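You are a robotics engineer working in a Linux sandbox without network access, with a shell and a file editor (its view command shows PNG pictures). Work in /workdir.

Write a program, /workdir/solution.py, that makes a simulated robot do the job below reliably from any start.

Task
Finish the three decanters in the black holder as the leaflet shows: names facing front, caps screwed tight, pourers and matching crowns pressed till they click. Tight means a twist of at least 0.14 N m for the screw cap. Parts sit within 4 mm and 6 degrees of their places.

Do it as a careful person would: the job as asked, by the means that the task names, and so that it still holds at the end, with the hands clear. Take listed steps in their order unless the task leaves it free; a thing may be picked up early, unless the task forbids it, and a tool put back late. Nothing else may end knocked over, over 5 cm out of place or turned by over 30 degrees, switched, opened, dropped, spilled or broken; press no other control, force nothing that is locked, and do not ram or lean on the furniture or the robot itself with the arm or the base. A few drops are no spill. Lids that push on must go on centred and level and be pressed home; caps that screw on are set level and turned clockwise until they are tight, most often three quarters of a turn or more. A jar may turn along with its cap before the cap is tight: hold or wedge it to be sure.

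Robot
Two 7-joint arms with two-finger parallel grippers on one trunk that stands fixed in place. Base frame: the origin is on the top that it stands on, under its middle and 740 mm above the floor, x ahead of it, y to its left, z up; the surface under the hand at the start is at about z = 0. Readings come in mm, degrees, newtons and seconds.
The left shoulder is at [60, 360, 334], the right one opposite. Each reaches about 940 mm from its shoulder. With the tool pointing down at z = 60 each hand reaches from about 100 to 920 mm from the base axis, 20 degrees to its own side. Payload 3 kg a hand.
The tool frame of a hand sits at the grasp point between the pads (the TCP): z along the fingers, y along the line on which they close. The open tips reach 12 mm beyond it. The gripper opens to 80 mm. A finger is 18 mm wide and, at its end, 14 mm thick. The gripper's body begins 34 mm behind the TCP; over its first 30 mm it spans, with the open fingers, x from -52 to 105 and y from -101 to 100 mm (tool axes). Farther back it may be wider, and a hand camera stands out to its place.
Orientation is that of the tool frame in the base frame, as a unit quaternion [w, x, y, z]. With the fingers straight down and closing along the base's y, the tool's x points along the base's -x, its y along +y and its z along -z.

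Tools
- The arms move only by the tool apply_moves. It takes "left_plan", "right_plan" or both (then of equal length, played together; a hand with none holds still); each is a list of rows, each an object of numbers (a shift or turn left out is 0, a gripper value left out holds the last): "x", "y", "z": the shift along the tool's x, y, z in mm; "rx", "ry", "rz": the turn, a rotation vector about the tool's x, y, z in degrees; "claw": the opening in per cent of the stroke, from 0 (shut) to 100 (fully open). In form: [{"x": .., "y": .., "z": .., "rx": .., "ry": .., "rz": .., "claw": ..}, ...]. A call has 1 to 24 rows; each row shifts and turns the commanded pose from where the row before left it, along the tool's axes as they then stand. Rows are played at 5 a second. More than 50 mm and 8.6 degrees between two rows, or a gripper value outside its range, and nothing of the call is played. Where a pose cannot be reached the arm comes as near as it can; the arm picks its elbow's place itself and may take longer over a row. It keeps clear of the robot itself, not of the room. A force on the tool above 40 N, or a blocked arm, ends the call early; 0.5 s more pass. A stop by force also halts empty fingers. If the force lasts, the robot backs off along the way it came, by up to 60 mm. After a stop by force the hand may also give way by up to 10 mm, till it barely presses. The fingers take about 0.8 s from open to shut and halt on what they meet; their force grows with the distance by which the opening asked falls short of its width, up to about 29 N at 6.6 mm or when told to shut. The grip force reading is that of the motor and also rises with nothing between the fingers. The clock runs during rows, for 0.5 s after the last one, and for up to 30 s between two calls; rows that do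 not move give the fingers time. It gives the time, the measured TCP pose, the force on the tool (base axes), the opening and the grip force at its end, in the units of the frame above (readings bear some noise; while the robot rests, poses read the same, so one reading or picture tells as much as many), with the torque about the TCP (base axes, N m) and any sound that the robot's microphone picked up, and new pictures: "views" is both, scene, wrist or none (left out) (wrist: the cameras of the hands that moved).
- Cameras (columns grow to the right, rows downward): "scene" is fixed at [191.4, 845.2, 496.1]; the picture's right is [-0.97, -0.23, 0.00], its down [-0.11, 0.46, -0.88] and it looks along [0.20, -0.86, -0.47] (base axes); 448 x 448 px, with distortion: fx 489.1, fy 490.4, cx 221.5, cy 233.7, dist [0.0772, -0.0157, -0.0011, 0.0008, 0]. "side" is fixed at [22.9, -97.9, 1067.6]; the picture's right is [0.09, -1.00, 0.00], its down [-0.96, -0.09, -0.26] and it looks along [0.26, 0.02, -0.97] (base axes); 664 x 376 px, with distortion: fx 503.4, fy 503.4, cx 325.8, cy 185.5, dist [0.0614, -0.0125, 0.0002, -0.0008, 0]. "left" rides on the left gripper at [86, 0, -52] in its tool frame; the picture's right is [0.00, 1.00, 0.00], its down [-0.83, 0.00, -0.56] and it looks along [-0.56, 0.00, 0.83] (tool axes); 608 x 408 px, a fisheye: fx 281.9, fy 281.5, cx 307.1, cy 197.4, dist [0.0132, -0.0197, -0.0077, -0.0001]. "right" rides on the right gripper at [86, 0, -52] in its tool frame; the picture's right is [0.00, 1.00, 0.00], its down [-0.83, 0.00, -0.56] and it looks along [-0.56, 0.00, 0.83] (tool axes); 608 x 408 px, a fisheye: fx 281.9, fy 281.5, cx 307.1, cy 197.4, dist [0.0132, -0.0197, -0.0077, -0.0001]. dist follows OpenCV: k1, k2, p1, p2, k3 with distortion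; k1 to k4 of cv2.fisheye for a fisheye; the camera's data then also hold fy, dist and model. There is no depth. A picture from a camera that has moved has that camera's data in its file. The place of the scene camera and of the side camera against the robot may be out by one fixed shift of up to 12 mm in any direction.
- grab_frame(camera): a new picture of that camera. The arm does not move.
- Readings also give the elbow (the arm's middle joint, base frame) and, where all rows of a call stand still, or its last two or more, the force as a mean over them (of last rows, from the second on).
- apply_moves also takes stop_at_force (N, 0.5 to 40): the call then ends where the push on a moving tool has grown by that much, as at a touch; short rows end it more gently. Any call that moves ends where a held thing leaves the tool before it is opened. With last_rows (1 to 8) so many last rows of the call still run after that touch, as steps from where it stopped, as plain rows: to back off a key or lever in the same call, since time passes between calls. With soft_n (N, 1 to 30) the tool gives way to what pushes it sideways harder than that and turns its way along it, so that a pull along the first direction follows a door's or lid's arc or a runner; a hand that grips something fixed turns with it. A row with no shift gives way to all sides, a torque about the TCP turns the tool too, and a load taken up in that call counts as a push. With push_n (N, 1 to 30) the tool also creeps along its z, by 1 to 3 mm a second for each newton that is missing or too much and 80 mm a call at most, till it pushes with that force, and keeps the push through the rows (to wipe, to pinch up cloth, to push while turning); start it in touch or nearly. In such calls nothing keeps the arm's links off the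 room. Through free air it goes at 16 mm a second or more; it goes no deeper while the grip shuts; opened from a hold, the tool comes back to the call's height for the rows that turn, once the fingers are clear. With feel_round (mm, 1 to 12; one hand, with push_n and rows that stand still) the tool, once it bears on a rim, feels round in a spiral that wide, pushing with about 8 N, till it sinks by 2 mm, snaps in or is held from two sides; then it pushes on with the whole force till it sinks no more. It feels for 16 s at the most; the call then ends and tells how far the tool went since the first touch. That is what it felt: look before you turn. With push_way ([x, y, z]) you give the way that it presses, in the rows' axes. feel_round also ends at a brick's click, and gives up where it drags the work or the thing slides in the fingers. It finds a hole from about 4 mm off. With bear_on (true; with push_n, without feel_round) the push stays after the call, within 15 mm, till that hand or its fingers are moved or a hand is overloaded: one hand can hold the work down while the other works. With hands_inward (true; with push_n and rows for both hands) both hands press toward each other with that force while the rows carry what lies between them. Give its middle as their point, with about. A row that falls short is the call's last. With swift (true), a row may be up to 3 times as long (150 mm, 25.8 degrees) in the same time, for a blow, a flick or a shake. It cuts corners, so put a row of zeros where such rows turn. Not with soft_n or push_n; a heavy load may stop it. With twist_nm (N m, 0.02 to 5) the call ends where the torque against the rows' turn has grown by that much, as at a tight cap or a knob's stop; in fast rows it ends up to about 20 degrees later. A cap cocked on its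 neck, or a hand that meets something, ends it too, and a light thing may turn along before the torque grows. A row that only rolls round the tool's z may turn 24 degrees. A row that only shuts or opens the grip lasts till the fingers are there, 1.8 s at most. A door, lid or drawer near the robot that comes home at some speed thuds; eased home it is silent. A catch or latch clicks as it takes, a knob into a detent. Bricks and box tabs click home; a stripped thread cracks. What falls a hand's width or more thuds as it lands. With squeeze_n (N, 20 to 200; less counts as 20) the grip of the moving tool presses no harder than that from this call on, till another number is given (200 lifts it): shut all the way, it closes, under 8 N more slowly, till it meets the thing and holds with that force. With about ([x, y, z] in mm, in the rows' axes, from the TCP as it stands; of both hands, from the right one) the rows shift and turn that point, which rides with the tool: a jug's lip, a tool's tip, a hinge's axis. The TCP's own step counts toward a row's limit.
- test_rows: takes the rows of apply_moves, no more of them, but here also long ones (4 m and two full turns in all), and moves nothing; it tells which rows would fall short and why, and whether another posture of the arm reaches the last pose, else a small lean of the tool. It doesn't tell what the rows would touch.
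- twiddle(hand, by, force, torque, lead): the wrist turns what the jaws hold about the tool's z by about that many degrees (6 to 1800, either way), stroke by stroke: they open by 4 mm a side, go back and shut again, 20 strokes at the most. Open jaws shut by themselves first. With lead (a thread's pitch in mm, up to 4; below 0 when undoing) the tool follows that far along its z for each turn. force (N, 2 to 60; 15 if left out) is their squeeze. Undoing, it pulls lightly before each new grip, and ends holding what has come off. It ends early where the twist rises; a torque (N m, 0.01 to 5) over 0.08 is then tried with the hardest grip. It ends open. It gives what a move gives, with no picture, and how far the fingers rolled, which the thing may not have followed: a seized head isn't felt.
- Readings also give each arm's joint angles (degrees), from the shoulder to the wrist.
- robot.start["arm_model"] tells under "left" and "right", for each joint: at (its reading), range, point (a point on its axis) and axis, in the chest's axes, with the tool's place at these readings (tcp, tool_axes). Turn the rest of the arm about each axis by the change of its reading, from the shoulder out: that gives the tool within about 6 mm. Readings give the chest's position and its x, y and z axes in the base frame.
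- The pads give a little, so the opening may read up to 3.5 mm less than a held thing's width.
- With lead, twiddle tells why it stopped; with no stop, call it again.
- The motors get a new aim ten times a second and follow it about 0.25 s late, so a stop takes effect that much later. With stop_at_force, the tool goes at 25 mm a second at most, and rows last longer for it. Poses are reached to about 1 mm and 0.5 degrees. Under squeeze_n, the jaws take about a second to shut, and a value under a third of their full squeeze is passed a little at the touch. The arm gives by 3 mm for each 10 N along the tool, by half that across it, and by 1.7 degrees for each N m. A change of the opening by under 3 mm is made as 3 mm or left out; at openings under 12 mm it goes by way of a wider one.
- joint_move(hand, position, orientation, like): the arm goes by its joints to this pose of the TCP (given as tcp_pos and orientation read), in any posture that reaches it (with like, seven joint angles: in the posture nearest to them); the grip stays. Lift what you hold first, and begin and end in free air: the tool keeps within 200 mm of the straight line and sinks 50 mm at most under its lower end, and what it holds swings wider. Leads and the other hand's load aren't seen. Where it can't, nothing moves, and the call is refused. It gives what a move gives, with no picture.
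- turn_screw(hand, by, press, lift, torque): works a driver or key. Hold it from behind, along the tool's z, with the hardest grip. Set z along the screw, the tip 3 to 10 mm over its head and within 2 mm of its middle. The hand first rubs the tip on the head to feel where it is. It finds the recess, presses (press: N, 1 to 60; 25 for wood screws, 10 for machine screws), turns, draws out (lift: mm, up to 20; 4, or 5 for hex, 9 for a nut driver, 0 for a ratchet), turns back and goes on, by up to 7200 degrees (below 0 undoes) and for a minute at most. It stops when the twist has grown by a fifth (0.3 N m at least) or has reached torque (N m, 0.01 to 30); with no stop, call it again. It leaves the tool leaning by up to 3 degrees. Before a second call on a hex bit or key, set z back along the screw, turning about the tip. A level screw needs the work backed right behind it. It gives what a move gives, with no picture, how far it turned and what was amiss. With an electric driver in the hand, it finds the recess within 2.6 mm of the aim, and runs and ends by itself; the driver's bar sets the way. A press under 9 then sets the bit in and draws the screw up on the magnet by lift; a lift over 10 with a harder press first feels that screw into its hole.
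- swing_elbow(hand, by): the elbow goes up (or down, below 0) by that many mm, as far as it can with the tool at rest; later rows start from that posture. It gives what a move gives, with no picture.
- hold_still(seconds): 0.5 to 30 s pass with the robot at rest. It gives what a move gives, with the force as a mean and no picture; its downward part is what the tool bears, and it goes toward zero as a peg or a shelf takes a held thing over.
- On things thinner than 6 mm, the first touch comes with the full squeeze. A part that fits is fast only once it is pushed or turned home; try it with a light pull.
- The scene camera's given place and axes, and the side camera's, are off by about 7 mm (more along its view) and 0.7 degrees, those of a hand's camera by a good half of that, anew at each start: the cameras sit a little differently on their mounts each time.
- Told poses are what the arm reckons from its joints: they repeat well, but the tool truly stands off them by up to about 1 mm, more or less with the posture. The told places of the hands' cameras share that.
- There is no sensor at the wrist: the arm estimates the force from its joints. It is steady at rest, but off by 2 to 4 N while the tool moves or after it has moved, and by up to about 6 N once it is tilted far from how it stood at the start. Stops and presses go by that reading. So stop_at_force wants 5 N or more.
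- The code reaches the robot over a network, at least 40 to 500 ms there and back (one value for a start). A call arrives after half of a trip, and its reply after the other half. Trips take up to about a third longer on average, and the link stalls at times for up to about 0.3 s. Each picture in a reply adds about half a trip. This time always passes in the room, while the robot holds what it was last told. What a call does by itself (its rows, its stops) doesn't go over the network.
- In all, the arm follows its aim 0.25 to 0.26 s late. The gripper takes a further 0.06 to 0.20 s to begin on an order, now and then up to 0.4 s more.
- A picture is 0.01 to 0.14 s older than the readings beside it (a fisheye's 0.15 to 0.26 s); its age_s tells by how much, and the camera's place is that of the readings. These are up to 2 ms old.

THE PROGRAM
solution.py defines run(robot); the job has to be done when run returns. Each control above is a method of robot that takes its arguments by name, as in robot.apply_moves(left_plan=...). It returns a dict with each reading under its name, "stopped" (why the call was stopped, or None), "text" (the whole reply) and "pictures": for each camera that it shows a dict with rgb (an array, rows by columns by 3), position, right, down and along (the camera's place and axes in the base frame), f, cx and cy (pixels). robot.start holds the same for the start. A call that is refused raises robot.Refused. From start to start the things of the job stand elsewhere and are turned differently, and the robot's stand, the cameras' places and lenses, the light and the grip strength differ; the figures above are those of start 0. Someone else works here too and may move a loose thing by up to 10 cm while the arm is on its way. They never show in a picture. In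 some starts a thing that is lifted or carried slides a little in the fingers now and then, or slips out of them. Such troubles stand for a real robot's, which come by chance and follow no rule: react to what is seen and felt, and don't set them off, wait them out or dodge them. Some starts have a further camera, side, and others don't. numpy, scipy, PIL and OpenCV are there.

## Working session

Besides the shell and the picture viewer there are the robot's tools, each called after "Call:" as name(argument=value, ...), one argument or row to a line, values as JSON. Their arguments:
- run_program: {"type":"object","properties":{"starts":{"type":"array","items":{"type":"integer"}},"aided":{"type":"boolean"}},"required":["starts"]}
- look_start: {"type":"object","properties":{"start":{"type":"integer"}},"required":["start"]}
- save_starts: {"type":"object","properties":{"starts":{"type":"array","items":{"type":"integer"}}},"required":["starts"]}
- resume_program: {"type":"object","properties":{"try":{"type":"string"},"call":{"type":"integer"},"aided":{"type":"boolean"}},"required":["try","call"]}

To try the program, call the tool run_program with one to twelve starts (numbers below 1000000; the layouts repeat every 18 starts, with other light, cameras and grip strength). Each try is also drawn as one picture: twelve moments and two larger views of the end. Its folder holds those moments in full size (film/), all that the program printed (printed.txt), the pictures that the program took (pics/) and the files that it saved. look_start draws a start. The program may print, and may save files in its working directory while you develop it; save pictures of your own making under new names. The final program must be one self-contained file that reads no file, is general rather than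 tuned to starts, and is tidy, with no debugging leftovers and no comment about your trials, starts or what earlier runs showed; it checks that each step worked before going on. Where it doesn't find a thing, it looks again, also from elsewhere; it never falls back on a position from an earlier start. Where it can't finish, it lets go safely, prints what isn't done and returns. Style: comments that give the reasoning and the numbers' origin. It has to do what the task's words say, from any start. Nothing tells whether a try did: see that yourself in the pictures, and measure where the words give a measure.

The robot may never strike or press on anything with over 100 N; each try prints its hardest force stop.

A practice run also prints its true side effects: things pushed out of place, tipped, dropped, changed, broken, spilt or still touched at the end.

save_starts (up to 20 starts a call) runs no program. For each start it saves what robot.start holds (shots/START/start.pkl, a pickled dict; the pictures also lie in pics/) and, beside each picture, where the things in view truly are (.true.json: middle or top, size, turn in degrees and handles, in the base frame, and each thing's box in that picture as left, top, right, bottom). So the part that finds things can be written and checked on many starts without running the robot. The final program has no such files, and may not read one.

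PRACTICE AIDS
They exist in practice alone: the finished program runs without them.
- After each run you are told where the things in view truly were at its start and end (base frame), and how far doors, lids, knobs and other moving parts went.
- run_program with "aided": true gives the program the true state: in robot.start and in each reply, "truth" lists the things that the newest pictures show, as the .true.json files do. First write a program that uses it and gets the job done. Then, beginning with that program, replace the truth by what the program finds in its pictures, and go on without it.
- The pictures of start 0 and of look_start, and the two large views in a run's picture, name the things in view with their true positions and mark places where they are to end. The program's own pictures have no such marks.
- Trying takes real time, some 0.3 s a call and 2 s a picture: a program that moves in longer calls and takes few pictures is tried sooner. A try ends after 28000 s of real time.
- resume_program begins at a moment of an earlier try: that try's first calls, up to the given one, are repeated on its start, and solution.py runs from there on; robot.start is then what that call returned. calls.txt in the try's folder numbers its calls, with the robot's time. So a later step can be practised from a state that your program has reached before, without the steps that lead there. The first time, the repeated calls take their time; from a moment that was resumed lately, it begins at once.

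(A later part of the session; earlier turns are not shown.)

Call:
run_program(
  starts=[73,74,76,77,78,79,80,81],
  aided=true,
)

```text
start 73: the program ran to its end; ended at 1650 s after 800 calls; force stops 0; side effects: none; picture: runs/032_start73/film.png
truly, at the start (base frame, mm): red decanter middle [314.0, 480.0, 68.0], turned -46.0 degrees; neck collar middle [369.0, 153.0, 6.0], turned -86.0 degrees; blue decanter middle [215.0, 341.0, 68.0], turned -175.0 degrees; neck collar middle [429.0, 35.0, 6.0], turned -141.0 degrees; green decanter middle [378.0, 324.0, 68.0], turned -103.0 degrees; neck collar middle [444.0, -46.0, 6.0], turned 48.0 degrees; pourer middle [245.0, -215.0, 15.0], turned -90.0 degrees; screw cap middle [321.0, -206.0, 18.0], turned 23.0 degrees; red crown middle [415.0, -243.0, 24.0], turned -78.0 degrees; pourer middle [245.0, -270.0, 15.0], turned -90.0 degrees; screw cap middle [321.0, -280.0, 18.0], turned -68.0 degrees; blue crown middle [451.0, -349.0, 24.0], turned -93.0 degrees; pourer middle [245.0, -325.0, 15.0], turned -90.0 degrees; screw cap middle [332.0, -407.0, 18.0], turned -116.0 degrees; green crown middle [410.0, -156.0, 24.0], turned -105.0 degrees; decanter leaflet middle [610.0, 46.0, 133.0], turned -88.0 degrees
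truly, at the end (base frame, mm): red decanter middle [295.0, 170.0, 76.0], turned -89.0 degrees; neck collar middle [296.0, 59.0, 120.0], turned -131.0 degrees; blue decanter middle [295.0, 59.0, 76.0], turned -90.0 degrees; neck collar middle [295.0, 169.0, 120.0], turned -31.0 degrees; green decanter middle [295.0, -50.0, 76.0], turned 89.0 degrees; neck collar middle [295.0, -50.0, 120.0], turned -103.0 degrees; pourer middle [295.0, -50.0, 145.0], turned -151.0 degrees; screw cap middle [295.0, -50.0, 145.0], turned -128.0 degrees; red crown middle [295.0, 170.0, 150.0], turned 11.0 degrees; pourer middle [295.0, 59.0, 145.0], turned 151.0 degrees; screw cap middle [295.0, 59.0, 145.0], turned -66.0 degrees; blue crown middle [295.0, 59.0, 150.0], turned 26.0 degrees; pourer middle [295.0, 170.0, 145.0], turned -148.0 degrees; screw cap middle [295.0, 170.0, 145.0], turned 35.0 degrees; green crown middle [295.0, -50.0, 150.0], turned -104.0 degrees
the green decanter has slipped out of the fingers
the blue decanter has slipped out of the fingers
the collar has slipped out of the fingers
the collar has slipped out of the fingers
the collar has slipped out of the fingers
done

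start 74: the program ran to its end; ended at 1441 s after 786 calls; force stops 0; side effects: none; picture: runs/032_start74/film.png
truly, at the start (base frame, mm): red decanter middle [308.0, 299.0, 68.0], turned -79.0 degrees; neck collar middle [468.0, 2.0, 6.0], turned -93.0 degrees; blue decanter middle [226.0, 191.0, 68.0], turned -46.0 degrees; neck collar middle [388.0, -38.0, 6.0], turned 61.0 degrees; green decanter middle [451.0, 232.0, 68.0], turned -112.0 degrees; neck collar middle [394.0, 135.0, 6.0], turned 27.0 degrees; pourer middle [245.0, -315.0, 15.0], turned -90.0 degrees; screw cap middle [344.0, -297.0, 18.0], turned -75.0 degrees; red crown middle [403.0, -344.0, 24.0], turned -96.0 degrees; pourer middle [245.0, -370.0, 15.0], turned -90.0 degrees; screw cap middle [408.0, -241.0, 18.0], turned -90.0 degrees; blue crown middle [486.0, -385.0, 24.0], turned -132.0 degrees; pourer middle [245.0, -425.0, 15.0], turned -90.0 degrees; screw cap middle [383.0, -425.0, 18.0], turned -130.0 degrees; green crown middle [474.0, -195.0, 24.0], turned -68.0 degrees; decanter leaflet middle [617.0, -75.0, 133.0], turned -90.0 degrees
truly, at the end (base frame, mm): red decanter middle [295.0, 70.0, 76.0], turned -90.0 degrees; neck collar middle [296.0, -40.0, 120.0], turned 177.0 degrees; blue decanter middle [295.0, -40.0, 76.0], turned -90.0 degrees; neck collar middle [295.0, 71.0, 120.0], turned 2.0 degrees; green decanter middle [295.0, -150.0, 76.0], turned 91.0 degrees; neck collar middle [295.0, -151.0, 120.0], turned 125.0 degrees; pourer middle [295.0, -150.0, 145.0], turned -58.0 degrees; screw cap middle [295.0, -40.0, 145.0], turned -165.0 degrees; red crown middle [295.0, 70.0, 150.0], turned 47.0 degrees; pourer middle [295.0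, -40.0, 145.0], turned 119.0 degrees; screw cap middle [295.0, -150.0, 145.0], turned -88.0 degrees; blue crown middle [295.0, -40.0, 150.0], turned 162.0 degrees; pourer middle [295.0, 70.0, 145.0], turned 122.0 degrees; screw cap middle [295.0, 70.0, 145.0], turned 22.0 degrees; green crown middle [295.0, -150.0, 150.0], turned 174.0 degrees
the red decanter has slipped out of the fingers
the red decanter has slipped out of the fingers
the green crown has slipped out of the fingers
the blue crown has slipped out of the fingers
the green crown has slipped out of the fingers
done

start 76: the program ran to its end; ended at 988 s after 513 calls; force stops 0; side effects: decanter cap is still touched; picture: runs/032_start76/film.png
truly, at the start (base frame, mm): red decanter middle [476.0, 349.0, 68.0], turned -70.0 degrees; neck collar middle [496.0, 271.0, 6.0], turned -127.0 degrees; blue decanter middle [385.0, 235.0, 68.0], turned 3.0 degrees; neck collar middle [452.0, 179.0, 6.0], turned -171.0 degrees; green decanter middle [312.0, 347.0, 68.0], turned -39.0 degrees; neck collar middle [379.0, 69.0, 6.0], turned -177.0 degrees; pourer middle [245.0, -215.0, 15.0], turned -90.0 degrees; screw cap middle [337.0, -167.0, 18.0], turned -97.0 degrees; red crown middle [442.0, -261.0, 24.0], turned -85.0 degrees; pourer middle [245.0, -270.0, 15.0], turned -90.0 degrees; screw cap middle [376.0, -292.0, 18.0], turned -95.0 degrees; blue crown middle [444.0, -354.0, 24.0], turned -79.0 degrees; pourer middle [245.0, -325.0, 15.0], turned -90.0 degrees; screw cap middle [367.0, -373.0, 18.0], turned -96.0 degrees; green crown middle [475.0, -149.0, 24.0], turned 168.0 degrees; decanter leaflet middle [620.0, 8.0, 133.0], turned -89.0 degrees
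truly, at the end (base frame, mm): red decanter middle [296.0, 171.0, 76.0], turned 90.0 degrees; neck collar middle [295.0, -49.0, 120.0], turned 163.0 degrees; blue decanter middle [295.0, 60.0, 76.0], turned 89.0 degrees; neck collar middle [295.0, 61.0, 120.0], turned -14.0 degrees; green decanter middle [295.0, -50.0, 76.0], turned 91.0 degrees; neck collar middle [296.0, 171.0, 120.0], turned 127.0 degrees; pourer middle [295.0, -50.0, 145.0], turned -149.0 degrees; screw cap middle [295.0, -50.0, 145.0], turned 25.0 degrees; red crown middle [442.0, -261.0, 24.0], turned -85.0 degrees; pourer middle [295.0, 60.0, 145.0], turned -149.0 degrees; screw cap middle [162.0, -398.0, 17.0], turned -8.0 degrees; blue crown middle [444.0, -354.0, 24.0], turned -79.0 degrees; pourer middle [296.0, 171.0, 145.0], turned -150.0 degrees; screw cap middle [400.0, 112.0, 247.0], turned 130.0 degrees; green crown middle [475.0, -149.0, 24.0], turned 168.0 degrees; decanter leaflet middle [620.0, 8.0, 133.0], turned -89.0 degrees
the cap has slipped out of the fingers
the cap has slipped out of the fingers
joint_move was refused: it found no way there; nothing moved
joint_move was refused: it found no way there; nothing moved
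joint_move was refused: it found no way there; nothing moved
joint_move was refused: it found no way there; nothing moved
joint_move was refused: it found no way there; nothing moved
joint_move was refused: it found no way there; nothing moved
joint_move was refused: it found no way there; nothing moved
the right arm met something on its way
joint_move was refused: it found no way there; nothing moved
the right arm met something on its way
joint_move was refused: it found no way there; nothing moved
joint_move was refused: it found no way there; nothing moved
joint_move was refused: it found no way there; nothing moved
joint_move was refused: it found no way there; nothing moved
joint_move was refused: it found no way there; nothing moved
joint_move was refused: it found no way there; nothing moved
joint_move was refused: it found no way there; nothing moved
joint_move was refused: it found no way there; nothing moved
joint_move was refused: it found no way there; nothing moved
joint_move was refused: it found no way there; nothing moved
joint_move was refused: it found no way there; nothing moved
joint_move was refused: it found no way there; nothing moved
joint_move was refused: it found no way there; nothing moved
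joint_move was refused: it found no way there; nothing moved
joint_move was refused: it found no way there; nothing moved
joint_move was refused: it found no way there; nothing moved
joint_move was refused: it found no way there; nothing moved
joint_move was refused: it found no way there; nothing moved
not done: cap (blue), cap (red), crown (green), crown (blue), crown (red)

start 77: the program ran to its end; ended at 1740 s after 870 calls; force stops 0; side effects: none; picture: runs/032_start77/film.png
truly, at the start (base frame, mm): red decanter middle [433.0, 359.0, 68.0], turned -107.0 degrees; neck collar middle [193.0, -19.0, 6.0], turned 87.0 degrees; blue decanter middle [185.0, 179.0, 68.0], turned -17.0 degrees; neck collar middle [200.0, -248.0, 6.0], turned -22.0 degrees; green decanter middle [381.0, 234.0, 68.0], turned 55.0 degrees; neck collar middle [209.0, -154.0, 6.0], turned -42.0 degrees; pourer middle [245.0, -315.0, 15.0], turned -90.0 degrees; screw cap middle [342.0, -311.0, 18.0], turned 167.0 degrees; red crown middle [505.0, -245.0, 24.0], turned -57.0 degrees; pourer middle [245.0, -370.0, 15.0], turned -90.0 degrees; screw cap middle [403.0, -393.0, 18.0], turned -115.0 degrees; blue crown middle [505.0, -340.0, 24.0], turned -57.0 degrees; pourer middle [245.0, -425.0, 15.0], turned -90.0 degrees; screw cap middle [467.0, -453.0, 18.0], turned 63.0 degrees; green crown middle [369.0, -245.0, 24.0], turned -66.0 degrees; decanter leaflet middle [555.0, 94.0, 133.0], turned -87.0 degrees
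truly, at the end (base frame, mm): red decanter middle [295.0, 70.0, 76.0], turned 92.0 degrees; neck collar middle [295.0, -151.0, 120.0], turned -61.0 degrees; blue decanter middle [295.0, -40.0, 76.0], turned -89.0 degrees; neck collar middle [296.0, -40.0, 120.0], turned -23.0 degrees; green decanter middle [295.0, -150.0, 76.0], turned -89.0 degrees; neck collar middle [295.0, 69.0, 120.0], turned -140.0 degrees; pourer middle [295.0, -150.0, 145.0], turned -178.0 degrees; screw cap middle [295.0, -150.0, 145.0], turned 139.0 degrees; red crown middle [295.0, 70.0, 150.0], turned -87.0 degrees; pourer middle [295.0, 70.0, 145.0], turned 91.0 degrees; screw cap middle [295.0, -40.0, 145.0], turned 7.0 degrees; blue crown middle [295.0, -40.0, 150.0], turned 93.0 degrees; pourer middle [295.0, -40.0, 145.0], turned 135.0 degrees; screw cap middle [295.0, 70.0, 145.0], turned -139.0 degrees; green crown middle [295.0, -150.0, 150.0], turned -96.0 degrees
something has been moved near the collar
the collar has slipped out of the fingers
the pourer has slipped out of the fingers
the pourer has slipped out of the fingers
the cap has slipped out of the fingers
done

start 78: the program ran to its end; ended at 1909 s after 1019 calls; force stops 0; side effects: none; picture: runs/032_start78/film.png
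truly, at the start (base frame, mm): red decanter middle [371.0, 422.0, 68.0], turned -81.0 degrees; neck collar middle [160.0, -51.0, 6.0], turned -78.0 degrees; blue decanter middle [191.0, 234.0, 68.0], turned -1.0 degrees; neck collar middle [209.0, -169.0, 6.0], turned -163.0 degrees; green decanter middle [314.0, 253.0, 68.0], turned -108.0 degrees; neck collar middle [397.0, -5.0, 6.0], turned -135.0 degrees; pourer middle [245.0, -265.0, 15.0], turned -90.0 degrees; screw cap middle [368.0, -227.0, 18.0], turned -105.0 degrees; red crown middle [494.0, -278.0, 24.0], turned 41.0 degrees; pourer middle [245.0, -320.0, 15.0], turned -90.0 degrees; screw cap middle [333.0, -344.0, 18.0], turned -88.0 degrees; blue crown middle [483.0, -393.0, 24.0], turned -101.0 degrees; pourer middle [245.0, -375.0, 15.0], turned -90.0 degrees; screw cap middle [363.0, -290.0, 18.0], turned -112.0 degrees; green crown middle [448.0, -196.0, 24.0], turned 43.0 degrees; decanter leaflet middle [617.0, 80.0, 133.0], turned -86.0 degrees
truly, at the end (base frame, mm): red decanter middle [295.0, 120.0, 76.0], turned 89.0 degrees; neck collar middle [294.0, 10.0, 120.0], turned 162.0 degrees; blue decanter middle [295.0, 10.0, 76.0], turned -90.0 degrees; neck collar middle [295.0, 120.0, 120.0], turned -150.0 degrees; green decanter middle [295.0, -100.0, 76.0], turned -88.0 degrees; neck collar middle [296.0, -100.0, 120.0], turned -73.0 degrees; pourer middle [295.0, -100.0, 145.0], turned -104.0 degrees; screw cap middle [295.0, -100.0, 145.0], turned -104.0 degrees; red crown middle [295.0, 120.0, 150.0], turned 41.0 degrees; pourer middle [295.0, 10.0, 145.0], turned 180.0 degrees; screw cap middle [295.0, 120.0, 145.0], turned 63.0 degrees; blue crown middle [295.0, 10.0,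 150.0], turned 39.0 degrees; pourer middle [295.0, 120.0, 145.0], turned 149.0 degrees; screw cap middle [295.0, 10.0, 145.0], turned -112.0 degrees; green crown middle [295.0, -100.0, 150.0], turned -17.0 degrees
the green decanter has slipped out of the fingers
the red decanter has slipped out of the fingers
the collar has slipped out of the fingers
the pourer has slipped out of the fingers
the pourer has slipped out of the fingers
something has been moved near the blue crown
done

start 79: the program ran to its end; ended at 1434 s after 771 calls; force stops 0; side effects: none; picture: runs/032_start79/film.png
truly, at the start (base frame, mm): red decanter middle [302.0, 339.0, 68.0], turned -68.0 degrees; neck collar middle [137.0, 32.0, 6.0], turned -179.0 degrees; blue decanter middle [165.0, 219.0, 68.0], turned -161.0 degrees; neck collar middle [406.0, -261.0, 6.0], turned -41.0 degrees; green decanter middle [392.0, 224.0, 68.0], turned -120.0 degrees; neck collar middle [428.0, 36.0, 6.0], turned -38.0 degrees; pourer middle [245.0, -315.0, 15.0], turned -90.0 degrees; screw cap middle [376.0, -336.0, 18.0], turned -93.0 degrees; red crown middle [495.0, -254.0, 24.0], turned -54.0 degrees; pourer middle [245.0, -370.0, 15.0], turned -90.0 degrees; screw cap middle [318.0, -308.0, 18.0], turned 21.0 degrees; blue crown middle [446.0, -435.0, 24.0], turned -109.0 degrees; pourer middle [245.0, -425.0, 15.0], turned -90.0 degrees; screw cap middle [434.0, -372.0, 18.0], turned -5.0 degrees; green crown middle [400.0, -160.0, 24.0], turned -91.0 degrees; decanter leaflet middle [594.0, 26.0, 133.0], turned -87.0 degrees
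truly, at the end (base frame, mm): red decanter middle [295.0, 70.0, 76.0], turned -89.0 degrees; neck collar middle [295.0, -40.0, 120.0], turned 93.0 degrees; blue decanter middle [295.0, -40.0, 76.0], turned -89.0 degrees; neck collar middle [296.0, 70.0, 120.0], turned -179.0 degrees; green decanter middle [295.0, -151.0, 76.0], turned 90.0 degrees; neck collar middle [296.0, -151.0, 120.0], turned 27.0 degrees; pourer middle [295.0, 70.0, 145.0], turned 54.0 degrees; screw cap middle [295.0, -40.0, 145.0], turned 59.0 degrees; red crown middle [295.0, 70.0, 150.0], turned -114.0 degrees; pourer middle [295.0, -40.0, 145.0], turned 113.0 degrees; screw cap middle [295.0, -151.0, 145.0], turned 141.0 degrees; blue crown middle [295.0, -40.0, 150.0], turned 11.0 degrees; pourer middle [295.0, -151.0, 145.0], turned 147.0 degrees; screw cap middle [295.0, 70.0, 145.0], turned 58.0 degrees; green crown middle [295.0, -151.0, 150.0], turned -1.0 degrees
the blue decanter has slipped out of the fingers
the collar has slipped out of the fingers
the collar has slipped out of the fingers
the pourer has slipped out of the fingers
the pourer has slipped out of the fingers
done

start 80: the program ran to its end; ended at 1494 s after 747 calls; force stops 0; side effects: none; picture: runs/032_start80/film.png
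truly, at the start (base frame, mm): red decanter middle [367.0, 371.0, 68.0], turned -81.0 degrees; neck collar middle [178.0, -94.0, 6.0], turned 156.0 degrees; blue decanter middle [166.0, 237.0, 68.0], turned -19.0 degrees; neck collar middle [513.0, -316.0, 6.0], turned -177.0 degrees; green decanter middle [401.0, 191.0, 68.0], turned -138.0 degrees; neck collar middle [168.0, 94.0, 6.0], turned -123.0 degrees; pourer middle [245.0, -315.0, 15.0], turned -90.0 degrees; screw cap middle [356.0, -282.0, 18.0], turned -117.0 degrees; red crown middle [420.0, -341.0, 24.0], turned 75.0 degrees; pourer middle [245.0, -370.0, 15.0], turned -90.0 degrees; screw cap middle [308.0, -377.0, 18.0], turned -98.0 degrees; blue crown middle [489.0, -429.0, 24.0], turned -121.0 degrees; pourer middle [245.0, -425.0, 15.0], turned -90.0 degrees; screw cap middle [352.0, -443.0, 18.0], turned 168.0 degrees; green crown middle [396.0, -168.0, 24.0], turned -125.0 degrees; decanter leaflet middle [628.0, -26.0, 133.0], turned -89.0 degrees
truly, at the end (base frame, mm): red decanter middle [295.0, 70.0, 76.0], turned -89.0 degrees; neck collar middle [296.0, -150.0, 120.0], turned 44.0 degrees; blue decanter middle [295.0, -40.0, 76.0], turned 92.0 degrees; neck collar middle [296.0, -41.0, 120.0], turned 80.0 degrees; green decanter middle [295.0, -150.0, 76.0], turned 91.0 degrees; neck collar middle [296.0, 70.0, 120.0], turned -35.0 degrees; pourer middle [295.0, -150.0, 145.0], turned 177.0 degrees; screw cap middle [295.0, -150.0, 145.0], turned 34.0 degrees; red crown middle [295.0, 70.0, 150.0], turned -165.0 degrees; pourer middle [295.0, -40.0, 145.0], turned 122.0 degrees; screw cap middle [295.0, -40.0, 145.0], turned -95.0 degrees; blue crown middle [295.0, -40.0,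 150.0], turned 0.0 degrees; pourer middle [295.0, 70.0, 145.0], turned 153.0 degrees; screw cap middle [295.0, 70.0, 145.0], turned -96.0 degrees; green crown middle [295.0, -150.0, 150.0], turned -5.0 degrees
the green decanter has slipped out of the fingers
the blue decanter has slipped out of the fingers
the collar has slipped out of the fingers
the collar has slipped out of the fingers
the collar has slipped out of the fingers
done

start 81: the program ran to its end; ended at 719 s after 385 calls; force stops 0; side effects: none; picture: runs/032_start81/film.png
truly, at the start (base frame, mm): red decanter middle [472.0, 418.0, 68.0], turned -88.0 degrees; neck collar middle [54.0, 151.0, 6.0], turned 153.0 degrees; blue decanter middle [226.0, 334.0, 68.0], turned 176.0 degrees; neck collar middle [199.0, -54.0, 6.0], turned 36.0 degrees; green decanter middle [307.0, 311.0, 68.0], turned -127.0 degrees; neck collar middle [437.0, 76.0, 6.0], turned 104.0 degrees; pourer middle [245.0, -215.0, 15.0], turned -90.0 degrees; screw cap middle [427.0, -156.0, 18.0], turned -56.0 degrees; red crown middle [480.0, -245.0, 24.0], turned -85.0 degrees; pourer middle [245.0, -270.0, 15.0], turned -90.0 degrees; screw cap middle [417.0, -299.0, 18.0], turned -120.0 degrees; blue crown middle [471.0, -382.0, 24.0], turned -54.0 degrees; pourer middle [245.0, -325.0, 15.0], turned -90.0 degrees; screw cap middle [350.0, -261.0, 18.0], turned -54.0 degrees; green crown middle [427.0, -38.0, 24.0], turned -81.0 degrees; decanter leaflet middle [628.0, 167.0, 133.0], turned -89.0 degrees
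truly, at the end (base frame, mm): red decanter middle [294.0, 170.0, 76.0], turned -90.0 degrees; neck collar middle [295.0, -48.0, 120.0], turned -118.0 degrees; blue decanter middle [295.0, 60.0, 76.0], turned -88.0 degrees; neck collar middle [294.0, 170.0, 120.0], turned 155.0 degrees; green decanter middle [295.0, -49.0, 76.0], turned -90.0 degrees; neck collar middle [296.0, 61.0, 120.0], turned 164.0 degrees; pourer middle [295.0, -49.0, 145.0], turned -151.0 degrees; screw cap middle [427.0, -156.0, 18.0], turned -56.0 degrees; red crown middle [480.0, -245.0, 24.0], turned -85.0 degrees; pourer middle [476.0, 515.0, 14.0], turned -153.0 degrees; screw cap middle [417.0, -299.0, 18.0], turned -120.0 degrees; blue crown middle [471.0, -382.0, 24.0], turned -54.0 degrees; pourer middle [294.0, 170.0, 145.0], turned -150.0 degrees; screw cap middle [350.0, -261.0, 18.0], turned -54.0 degrees; green crown middle [427.0, -38.0, 24.0], turned -81.0 degrees
the pourer has slipped out of the fingers
joint_move was refused: it found no way there; nothing moved
joint_move was refused: it found no way there; nothing moved
joint_move was refused: it found no way there; nothing moved
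joint_move was refused: it found no way there; nothing moved
joint_move was refused: it found no way there; nothing moved
joint_move was refused: it found no way there; nothing moved
the hand does not get down to the pourer
joint_move was refused: it found no way there; nothing moved
the pourer has slipped out of the fingers
not done: pourer (blue), cap (green), cap (blue), cap (red), crown (green), crown (blue), crown (red)
```

```bash
cd /workdir && ls && ls src && wc -l src/* && tail -80 runs/032_start76/log.txt
```

```text
build.py
dev
pics
runs
shots
solution.py
src
src_017
src_019
src_025
src_028
src_031
src_032
start0
tmp
a_things.py
b_arm.py
c_vision.py
d_room.py
e_job.py
z_debug.py
zz_test.py
  228 src/a_things.py
  252 src/b_arm.py
  413 src/c_vision.py
  322 src/d_room.py
  515 src/e_job.py
   41 src/z_debug.py
   32 src/zz_test.py
 1803 total
   . #471 812 r apply 4x{x:-2.0,y:-0.3,z:-9.8}  at [323.7, -278.3, 149.1] j [97, -25, -65, 162, 124, -28, -136] F [-3.5, -0.1, -1.6] T [0.07, -0.47, 0.01] w 31.7 stopped in row 2 (right hand): the arm was blocked (forearm on something outside); the commanded pose is now the measured one {'the right forearm leant on somethi': '', 'hardest press of base, trunk or ar': '87 N'}
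   cheapest 10.06
put down cap at [382. 284.  27.] yaw -30 lean -57 tilt 22
   . #472 819 r joint   at [323.9, -279.2, 152.1] j [96, -24, -64, 161, 126, -28, -138] F [-2.7, 0.2, -1.1] T [0.13, -0.46, 0.0] w 31.7 stopped (right hand): the arm was blocked; the commanded pose is now the measured one {'the right forearm leant on somethi': '', 'hardest press of base, trunk or ar': '87 N', 'LIKE': [80.0, -22.0, -52.0, 156.0, 145.0, -30.0, -160.0]}
   . #473 820 r joint   at [324.0, -278.9, 150.0] j [95, -23, -64, 161, 128, -27, -140] F [-2.8, 0.7, 0.4] T [0.11, -0.42, 0.11] w 31.7  {'the right forearm leant on somethi': '', 'hardest press of base, trunk or ar': '87 N', 'LIKE': [97.0, -25.0, -65.0, 162.0, 124.0, -28.0, -136.0]}
SETBACK the right arm met something on its way
   . #474 821 r apply 5x{x:-1.6,y:-0.3,z:-7.9}  at [324.1, -278.7, 156.6] j [94, -24, -63, 160, 129, -28, -141] F [-2.4, 0.1, -0.1] T [0.14, -0.33, 0.13] w 31.7 stopped in row 3 (right hand): the arm was blocked (forearm on something outside); the commanded pose is now the measured one {'the right forearm leant on somethi': '', 'hardest press of base, trunk or ar': '87 N'}
   cheapest 10.07
put down cap at [470. 373.  27.] yaw -90 lean -54 tilt 25
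SETBACK joint_move was refused: it found no way there; nothing moved
   . #475 828 r apply 4x{x:-2.0,y:-0.3,z:-9.8}  at [323.9, -278.7, 158.1] j [94, -24, -62, 160, 129, -29, -141] F [-1.5, 0.1, 1.1] T [0.09, -0.34, -0.06] w 31.7 stopped in row 2 (right hand): the arm was blocked (forearm on something outside); the commanded pose is now the measured one {'the right forearm leant on somethi': '', 'hardest press of base, trunk or ar': '87 N'}
   cheapest 10.10
put down cap at [381. 418.  27.] yaw -60 lean -57 tilt 22
   . #476 836 r joint   at [323.8, -278.1, 160.2] j [94, -24, -62, 160, 130, -29, -142] F [-1.1, 1.5, 1.2] T [-0.05, -0.24, -0.08] w 31.7 stopped (right hand): the arm was blocked; the commanded pose is now the measured one {'the right forearm leant on somethi': '', 'hardest press of base, trunk or ar': '87 N', 'LIKE': [71.0, -19.0, -45.0, 155.0, 154.0, -30.0, -170.0]}
   . #477 837 r joint   at [323.8, -278.3, 158.3] j [92, -22, -61, 160, 132, -28, -145] F [-1.8, 2.6, 2.0] T [-0.11, -0.24, 0.09] w 31.6  {'the right forearm leant on somethi': '', 'hardest press of base, trunk or ar': '87 N'}
SETBACK the right arm met something on its way
   . #478 838 r apply 4x{x:-2.0,y:-0.3,z:-9.8}  at [323.8, -278.6, 166.0] j [91, -24, -60, 159, 132, -30, -145] F [-0.7, 1.2, 0.8] T [0.02, -0.11, 0.1] w 31.6 stopped in row 3 (right hand): the arm was blocked (forearm on something outside); the commanded pose is now the measured one {'the right forearm leant on somethi': '', 'hardest press of base, trunk or ar': '87 N'}
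   cheapest 10.19
put down cap at [426. 328.  27.] yaw -60 lean -57 tilt 22
SETBACK joint_move was refused: it found no way there; nothing moved
   . #479 845 r apply 4x{x:-1.9,y:-0.4,z:-9.8}  at [323.4, -278.4, 167.1] j [91, -24, -59, 159, 132, -30, -145] F [-1.5, 1.2, 0.7] T [0.07, -0.19, 0.0] w 31.6 stopped in row 2 (right hand): the arm was blocked (forearm on something outside); the commanded pose is now the measured one {'the right forearm leant on somethi': '', 'hardest press of base, trunk or ar': '87 N'}
   cheapest 10.40
put down cap at [292. 374.  27.] yaw -30 lean -57 tilt 22
SETBACK joint_move was refused: it found no way there; nothing moved
   . #480 852 r apply 4x{x:-1.9,y:-0.4,z:-9.8}  at [323.3, -278.5, 168.1] j [91, -24, -59, 159, 132, -30, -145] F [-1.3, 2.3, 0.9] T [-0.1, -0.11, 0.06] w 31.6 stopped in row 2 (right hand): the arm was blocked (forearm on something outside); the commanded pose is now the measured one {'the right forearm leant on somethi': '', 'hardest press of base, trunk or ar': '87 N'}
   cheapest 10.49
put down cap at [426. 373.  27.] yaw -60 lean -57 tilt 22
SETBACK joint_move was refused: it found no way there; nothing moved
   . #481 860 r apply 4x{x:-1.9,y:-0.4,z:-9.8}  at [323.0, -278.5, 169.3] j [91, -24, -59, 159, 132, -31, -145] F [-1.8, 1.9, 1.3] T [-0.01, -0.13, 0.03] w 31.6 stopped in row 2 (right hand): the arm was blocked (forearm on something outside); the commanded pose is now the measured one {'the right forearm leant on somethi': '', 'hardest press of base, trunk or ar': '87 N'}
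   cheapest 10.55
put down cap at [381. 373.  27.] yaw -60 lean -57 tilt 22
   . #482 872 r joint   at [473.2, -172.7, 252.7] j [64, -10, -24, 148, 107, -14, -86] F [-3.1, 0.9, 2.1] T [0.14, -0.27, -0.12] w 31.6  {'the right forearm leant on somethi': '', 'hardest press of base, trunk or ar': '87 N'}
SETBACK joint_move was refused: it found no way there; nothing moved
   cheapest 10.61
put down cap at [382. -29.  27.] yaw 30 lean -57 tilt 22
SETBACK joint_move was refused: it found no way there; nothing moved
   cheapest 10.66
put down cap at [382.  16.  27.] yaw 30 lean -54 tilt 25
   . #483 888 r joint   at [422.9, -68.0, 250.1] j [69, -2, -12, 144, 106, -21, -69] F [-1.7, -0.4, 0.2] T [0.25, -0.17, 0.09] w 31.6  {'hardest press of base, trunk or ar': '87 N'}
SETBACK joint_move was refused: it found no way there; nothing moved
   cheapest 10.47
put down cap at [382.  61.  27.] yaw 30 lean -57 tilt 22
   . #484 902 r joint   at [422.7, -67.6, 285.5] j [71, -5, -15, 136, 126, -25, -92] F [-1.7, 0.8, 0.7] T [0.0, -0.09, -0.22] w 31.6  {'hardest press of base, trunk or ar': '87 N'}
SETBACK joint_move was refused: it found no way there; nothing moved
   cheapest 10.55
put down cap at [382. 239.  27.] yaw -30 lean -57 tilt 22
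SETBACK joint_move was refused: it found no way there; nothing moved
   cheapest 10.65
put down cap at [382. 106.  27.] yaw 30 lean -54 tilt 25
   . #485 921 r joint   at [412.9, -24.4, 250.0] j [72, 3, -11, 137, 113, -23, -72] F [-3.4, -1.4, 1.5] T [0.25, -0.12, 0.02] w 31.6  {'hardest press of base, trunk or ar': '87 N'}
SETBACK joint_move was refused: it found no way there; nothing moved
   cheapest 10.52
put down cap at [337. 374.  27.] yaw -30 lean -57 tilt 22
SETBACK joint_move was refused: it found no way there; nothing moved
   cheapest 10.61
put down cap at [337. 329.  27.] yaw -30 lean -54 tilt 25
SETBACK joint_move was refused: it found no way there; nothing moved
   cheapest 10.65
put down cap at [382. 329.  27.] yaw -30 lean -57 tilt 22
   . #486 945 r joint   at [405.4, 63.5, 249.2] j [70, 15, -4, 119, 125, -29, -81] F [-1.9, 0.1, 1.4] T [0.16, -0.17, -0.08] w 31.6  {'hardest press of base, trunk or ar': '87 N'}
SETBACK joint_move was refused: it found no way there; nothing moved
   cheapest 10.41
put down cap at [290. 463.  27.] yaw -90 lean -54 tilt 25
SETBACK joint_move was refused: it found no way there; nothing moved
   cheapest 10.42
put down cap at [203. 330.  27.] yaw -0 lean -57 tilt 22
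SETBACK joint_move was refused: it found no way there; nothing moved
   cheapest 10.67
put down cap at [470. 373.  27.] yaw -90 lean -54 tilt 25
SETBACK joint_move was refused: it found no way there; nothing moved
   cheapest 10.69
put down cap at [382. 284.  27.] yaw -30 lean -57 tilt 22
SETBACK joint_move was refused: it found no way there; nothing moved
   cheapest 10.73
put down cap at [381. 418.  27.] yaw -60 lean -57 tilt 22
SETBACK joint_move was refused: it found no way there; nothing moved
   cheapest 10.75
put down cap at [382. 149.  27.] yaw -30 lean -57 tilt 22
   . #487 988 r joint   at [393.3, 109.9, 250.3] j [82, 22, -15, 107, 139, -31, -92] F [-2.3, -0.4, 0.4] T [0.27, -0.24, 0.06] w 31.6  {'hardest press of base, trunk or ar': '87 N', 'LIKE': [87.0, 22.0, -21.0, 107.0, 143.0, -30.0, -95.0]}
SETBACK joint_move was refused: it found no way there; nothing moved
```

```bash
cd /workdir && cat src/b_arm.py
```

```text
# ---------------------------------------------------------------------- arms

# The hand in tool axes. The outer sizes are the data sheet's; pictures of the hand show that
# only a narrow spine (camera in front, a small block behind) stands out from the flat body.
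HAND_BOXES = [((-27, 27), (-103, 103), (-112, -34)),
              ((-53, 108), (-18, 18), (-95, -42)),
              ((-55, 55), (-90, 90), (-148, -108))]
HAND_SKIN = np.vstack([skin(*b, step=16) for b in HAND_BOXES])
TIP = 12    # the finger tips reach this far beyond the TCP
EMPTY = 6   # fingers that close further hold nothing: the thinnest grip, a collar's ends, is 12


def finger_boxes(opening):
    """Slim tips and thicker roots."""
    return [((-half, half), (side * opening / 2, side * (opening / 2 + thick)), zs)
            for side in (1, -1) for half, thick, zs in ((9.5, 15, (-8, TIP)), (11, 27, (-34, -8)))]


def finger_skin(opening):
    return np.vstack([skin(*b, step=7) for b in finger_boxes(opening)])


def angle_about(axis, u, v):
    """The turn about the axis that takes u towards v."""
    return np.degrees(np.arctan2((v @ (CROSS @ axis) * u).sum(-1), (u * v).sum(-1) - (u @ axis) * (v @ axis)))


def two_turns(a, b, u, v, sign):
    """The angles about the square axes b, then a, that take u to v; sign picks one of two."""
    along_a, along_b = v @ a, u @ b
    across = sign * np.sqrt((v * v).sum(-1) - along_a ** 2 - along_b ** 2)
    between = along_a[..., None] * a + along_b[..., None] * b + across[..., None] * (CROSS @ a @ b)
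    return angle_about(a, between, v), angle_about(b, u, between)


class Chain:
    """One arm's kinematics, from the model that the robot gives."""

    def __init__(self, start, side):
        model = start['arm_model'][side]
        chest = frame(start['chest position'], np.array(start['chest axes']).T)
        self.zero, self.range = np.array(model['at']), np.array(model['range'])
        self.range[3, 1] -= 5   # with the elbow bent all the way, the wrist meets the arm's own column
        self.points = carried(chest, np.array(model['point']))
        self.axes = unit(np.array(model['axis']) @ chest[:3, :3].T)
        self.tool = chest @ frame(model['tcp'], np.array(model['tool_axes']).T)

    def forward(self, joints):
        """The tool's pose, and a point and the direction of each joint's axis."""
        moved, points, axes = np.eye(4), [], []
        for point, axis, angle in zip(self.points, self.axes, joints - self.zero):
            points.append(carried(moved, point))
            axes.append(moved[:3, :3] @ axis)
            turn = spin(axis, angle)
            moved = moved @ frame(point - turn @ point, turn)
        return moved @ self.tool, points, axes

    def links(self, joints):
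        """Balls (middles, radii) that cover the arm from the shoulder to the wrist."""
        tool, p, a = self.forward(joints)
        forearm = a[4] * ((p[3] - p[4]) @ a[4])
        balls = [(p[0] + (p[2] - p[0]) * s, 68) for s in (0.35, 0.65, 0.95)]
        balls += [(p[4] + forearm * s, 60) for s in (0.85, 0.65)]
        balls += [(carried(tool, -back * Z), 52) for back in (165, 210, 250)]
        for side in (1, -1):
            balls += [(p[0] + side * 55 * a[1], 72), (p[3] + side * 50 * a[3], 65), (p[4] + side * 62 * a[5], 60),
                      (p[4] + forearm * 0.2 + side * 55 * a[5], 55),
                      (p[4] + forearm * 0.45 + side * 30 * a[5], 55)]
        return np.array([b[0] for b in balls]), np.array([b[1] for b in balls], float)

    def postures(self, pose, last):
        """All joint settings that reach a pose, for some settings of the last joint.

        With the last joint given, the wrist's place fixes the elbow's bend; the two wrist
        joints and the three shoulder joints then follow, each group in two ways.
        """
        axes, (shoulder, elbow, wrist) = self.axes, self.points[[0, 3, 4]]
        last = last - self.zero[6]
        moved = pose @ inverse(self.tool)
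        turn = moved[:3, :3] @ spin(axes[6], -last)
        reach = carried(moved, self.points[6]) + turn @ (wrist - self.points[6]) - shoulder
        upper, lower = shoulder - elbow, wrist - elbow
        found = []
        with np.errstate(invalid='ignore'):
            bend = np.arccos((upper @ upper + lower @ lower - (reach ** 2).sum(1))
                             / (2 * np.linalg.norm(upper) * np.linalg.norm(lower)))
            d4 = angle_about(axes[3], lower, upper) % 360 - np.degrees(bend)
            unbend = spin(axes[3], -d4)
            for wrist_way in (1, -1):
                d5, d6 = two_turns(axes[4], axes[5], -np.einsum('nij,ni->nj', turn, reach),
                                   unbend @ upper - lower, wrist_way)
                rest = turn @ spin(axes[5], -d6) @ spin(axes[4], -d5) @ unbend
                for shoulder_way in (1, -1):
                    d1, d2 = two_turns(axes[0], axes[1], np.broadcast_to(axes[2], reach.shape),
                                       rest @ axes[2], shoulder_way)
                    d3 = angle_about(axes[2], axes[3],
                                     spin(axes[1], -d2) @ spin(axes[0], -d1) @ rest @ axes[3])
                    found.append(np.c_[d1, d2, d3, d4, d5, d6, last])
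        centre = self.range.mean(1)
        found = (np.vstack(found) + self.zero - centre + 180) % 360 - 180 + centre
        return found[self.play(found).min(1) > 3]

    def play(self, joints):
        """How far each joint is from the nearer end of its range."""
        return np.minimum(joints - self.range[:, 0], self.range[:, 1] - joints)

    def strain(self, joints):
        """Low for an upright elbow, an untwisted wrist and joints well inside their ranges.

        From such a posture straight moves leave the elbow where it is; near a joint's end, or
        at full stretch, the robot swings the elbow sideways to get on.
        """
        joints = np.atleast_2d(joints)
        cramped = (np.clip(1 - self.play(joints) / 22, 0, 1) ** 2).sum(1)
        stretched = np.clip(1 - joints[:, 3] / 70, 0, 1) ** 2
        return 6 * cramped + 20 * stretched + (joints[:, 2] / 70) ** 2 + (joints[:, 4] / 50) ** 2

    def easiest(self, pose, near=None):
        """The least strained posture for a pose, close to another if one is given; or None."""
        last = np.arange(*self.range[6], 3.0)
        for _ in range(2):   # coarse, then fine: with the upper arm upright, a little changes much
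            found = self.postures(pose, last)
            if not len(found):
                return None
            cost = self.strain(found) + (0 if near is None else (((found - near) / 40) ** 2).sum(1))
            best = found[np.argmin(cost)]
            last = best[6] + np.linspace(-3, 3, 41)
        return best


class Arm:
    """One arm: its latest readings and the ways it moves."""

    def __init__(self, robot, side):
        self.robot, self.side = robot, side
        self.chain = Chain(robot.start, side)
        self.outward = np.sign(self.chain.points[0, 1])
        self.heard = ''
        self.opening = 80        # what the fingers were last opened to
        self.held = None         # the part in the fingers
        self.hold = None         # and its pose in tool axes
        self.barred = []         # postures that it failed to get to
        self.note(robot.start)
        self.aim = self.pose     # the commanded pose, on which rows build

        # The camera's pose in tool axes. Pictures are placed by the tool's pose, like the moves.
        picture = robot.start['pictures'][side]
        self.mount = inverse(self.pose) @ frame(picture['position'],
                                                np.c_[picture['right'], picture['down'], picture['along']])

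        # The arm's foot and column stay where they are. The robot keeps 20 mm off the foot's rear block.
        shoulder = self.chain.points[0]
        self.base = Thing('base', 'pale', frame(shoulder * [1, 1, 0]), [
            box((-150, 22), (-96, 96), (0, 22)), box((-175, 0), (-100, 100), (0, 130)),
            lathe((75, 0), (68, 150), (66, 380), sides=16)])
        # While the other arm works, this one rests high up.
        tool = frame(shoulder + [380, 0, 450], tool_turn(0, 40))
        self.rest = self.chain.easiest(tool)
        balls = [middle + 1.02 * radius * FACETS for middle, radius in zip(*self.chain.links(self.rest))]
        self.resting = Thing('arm', pieces=balls + [carried(tool, box(*b)) for b in HAND_BOXES + finger_boxes(80)])

    @property
    def at_rest(self):
        return np.abs(self.joints - self.rest).max() < 2

    def note(self, reply):
        w, x, y, z = reply[f'{self.side}_orientation']
        self.pose = frame(reply[f'{self.side}_tcp_pos'], Rotation.from_quat([x, y, z, w]).as_matrix())
        self.joints = np.array(reply[f'{self.side}_joint angles'], float)
        self.force = np.array(reply[f'{self.side}_contact_force'], float)  #DBG
        self.width = reply[f'{self.side}_gripper_width']
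        self.stopped = reply.get('stopped')
        self.heard += f' {reply.get("heard") or ""}'
        if self.held:
            self.held.pose = self.pose @ self.hold

    def call(self, control, **arguments):
        try:
            reply = getattr(self.robot, control)(**arguments)
        except self.robot.Refused as refusal:
            raise Refusal(f'{control} was refused: {refusal}') from None
        self.note(reply)
        trace_call(self, control, arguments, reply)  #DBG
        if self.held and (self.width < EMPTY or 'left the tool' in (self.stopped or '')):
            lost, self.held, self.aim = self.held, None, self.pose
            raise Slipped(lost)
        return reply

    def play(self, rows, **options):
        return self.call('apply_moves', **{f'{self.side}_plan': rows}, **options)

    def rows_to(self, goal, step):
        """Equal rows along the straight line from the commanded pose (8.6 degrees is the limit)."""
        shift = goal[:3, 3] - self.aim[:3, 3]
        turn = turn_vector(self.aim[:3, :3].T @ goal[:3, :3])
        count = int(np.ceil(max(np.linalg.norm(shift) / step, np.linalg.norm(turn) / 8, 1)))
        axes, rows = self.aim[:3, :3], []
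        for _ in range(count):
            row = np.r_[shift @ axes, turn] / count
            rows.append(dict(zip(('x', 'y', 'z', 'rx', 'ry', 'rz'), row.tolist())))
            axes = axes @ Rotation.from_rotvec(row[3:], degrees=True).as_matrix()
        return rows

    def glide(self, goal, step=40, **options):
        """Move straight to a pose. False if a touch or anything else ended the move early."""
        rows = self.rows_to(goal, step)
        for first in range(0, len(rows), 24):
            reply = self.play(rows[first:first + 24], **options)
            if self.stopped or any('out of reach' in key for key in reply):
                self.aim = self.pose
                return False
        self.aim = goal
        return True

    def assume(self, joints):
        """Go by the joints to a posture. False if the arm was stopped."""
        goal = self.chain.forward(joints)[0]
        x, y, z, w = Rotation.from_matrix(goal[:3, :3]).as_quat().tolist()
        self.call('joint_move', hand=self.side, position=goal[:3, 3].tolist(),
                  orientation=[w, x, y, z], like=joints.tolist())
        self.aim = self.pose if self.stopped else goal
        return not self.stopped

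    def swing(self, joints):
        """One leg of a way. If the robot refuses it, or meets something and goes back, its end is barred."""
        start = self.joints
        try:
            arrived = self.assume(joints)
        except Refusal:
            self.barred.append(joints)
            raise
        if not arrived:
            self.barred.append(joints)
            self.assume(start)
            raise Setback(f'the {self.side} arm met something on its way')

    def shuns(self, joints):
        """Whether a posture is close to a barred one; the way to rest is always worth another try."""
        return any(np.abs(joints - barred).max() < 8 < np.abs(joints - self.rest).max() for barred in self.barred)

    def jaws(self, opening):
        self.opening = opening or self.opening
        self.play([{'claw': opening / 0.8}])   # the stroke is 80 mm

    def look(self):
        """A picture from the hand's camera, after a rest longer than the picture's age."""
        self.call('hold_still', seconds=0.5)
        reply = self.robot.grab_frame(camera=self.side)
        trace_view(self, reply)  #DBG
        return View(reply['pictures'][self.side], self)
```

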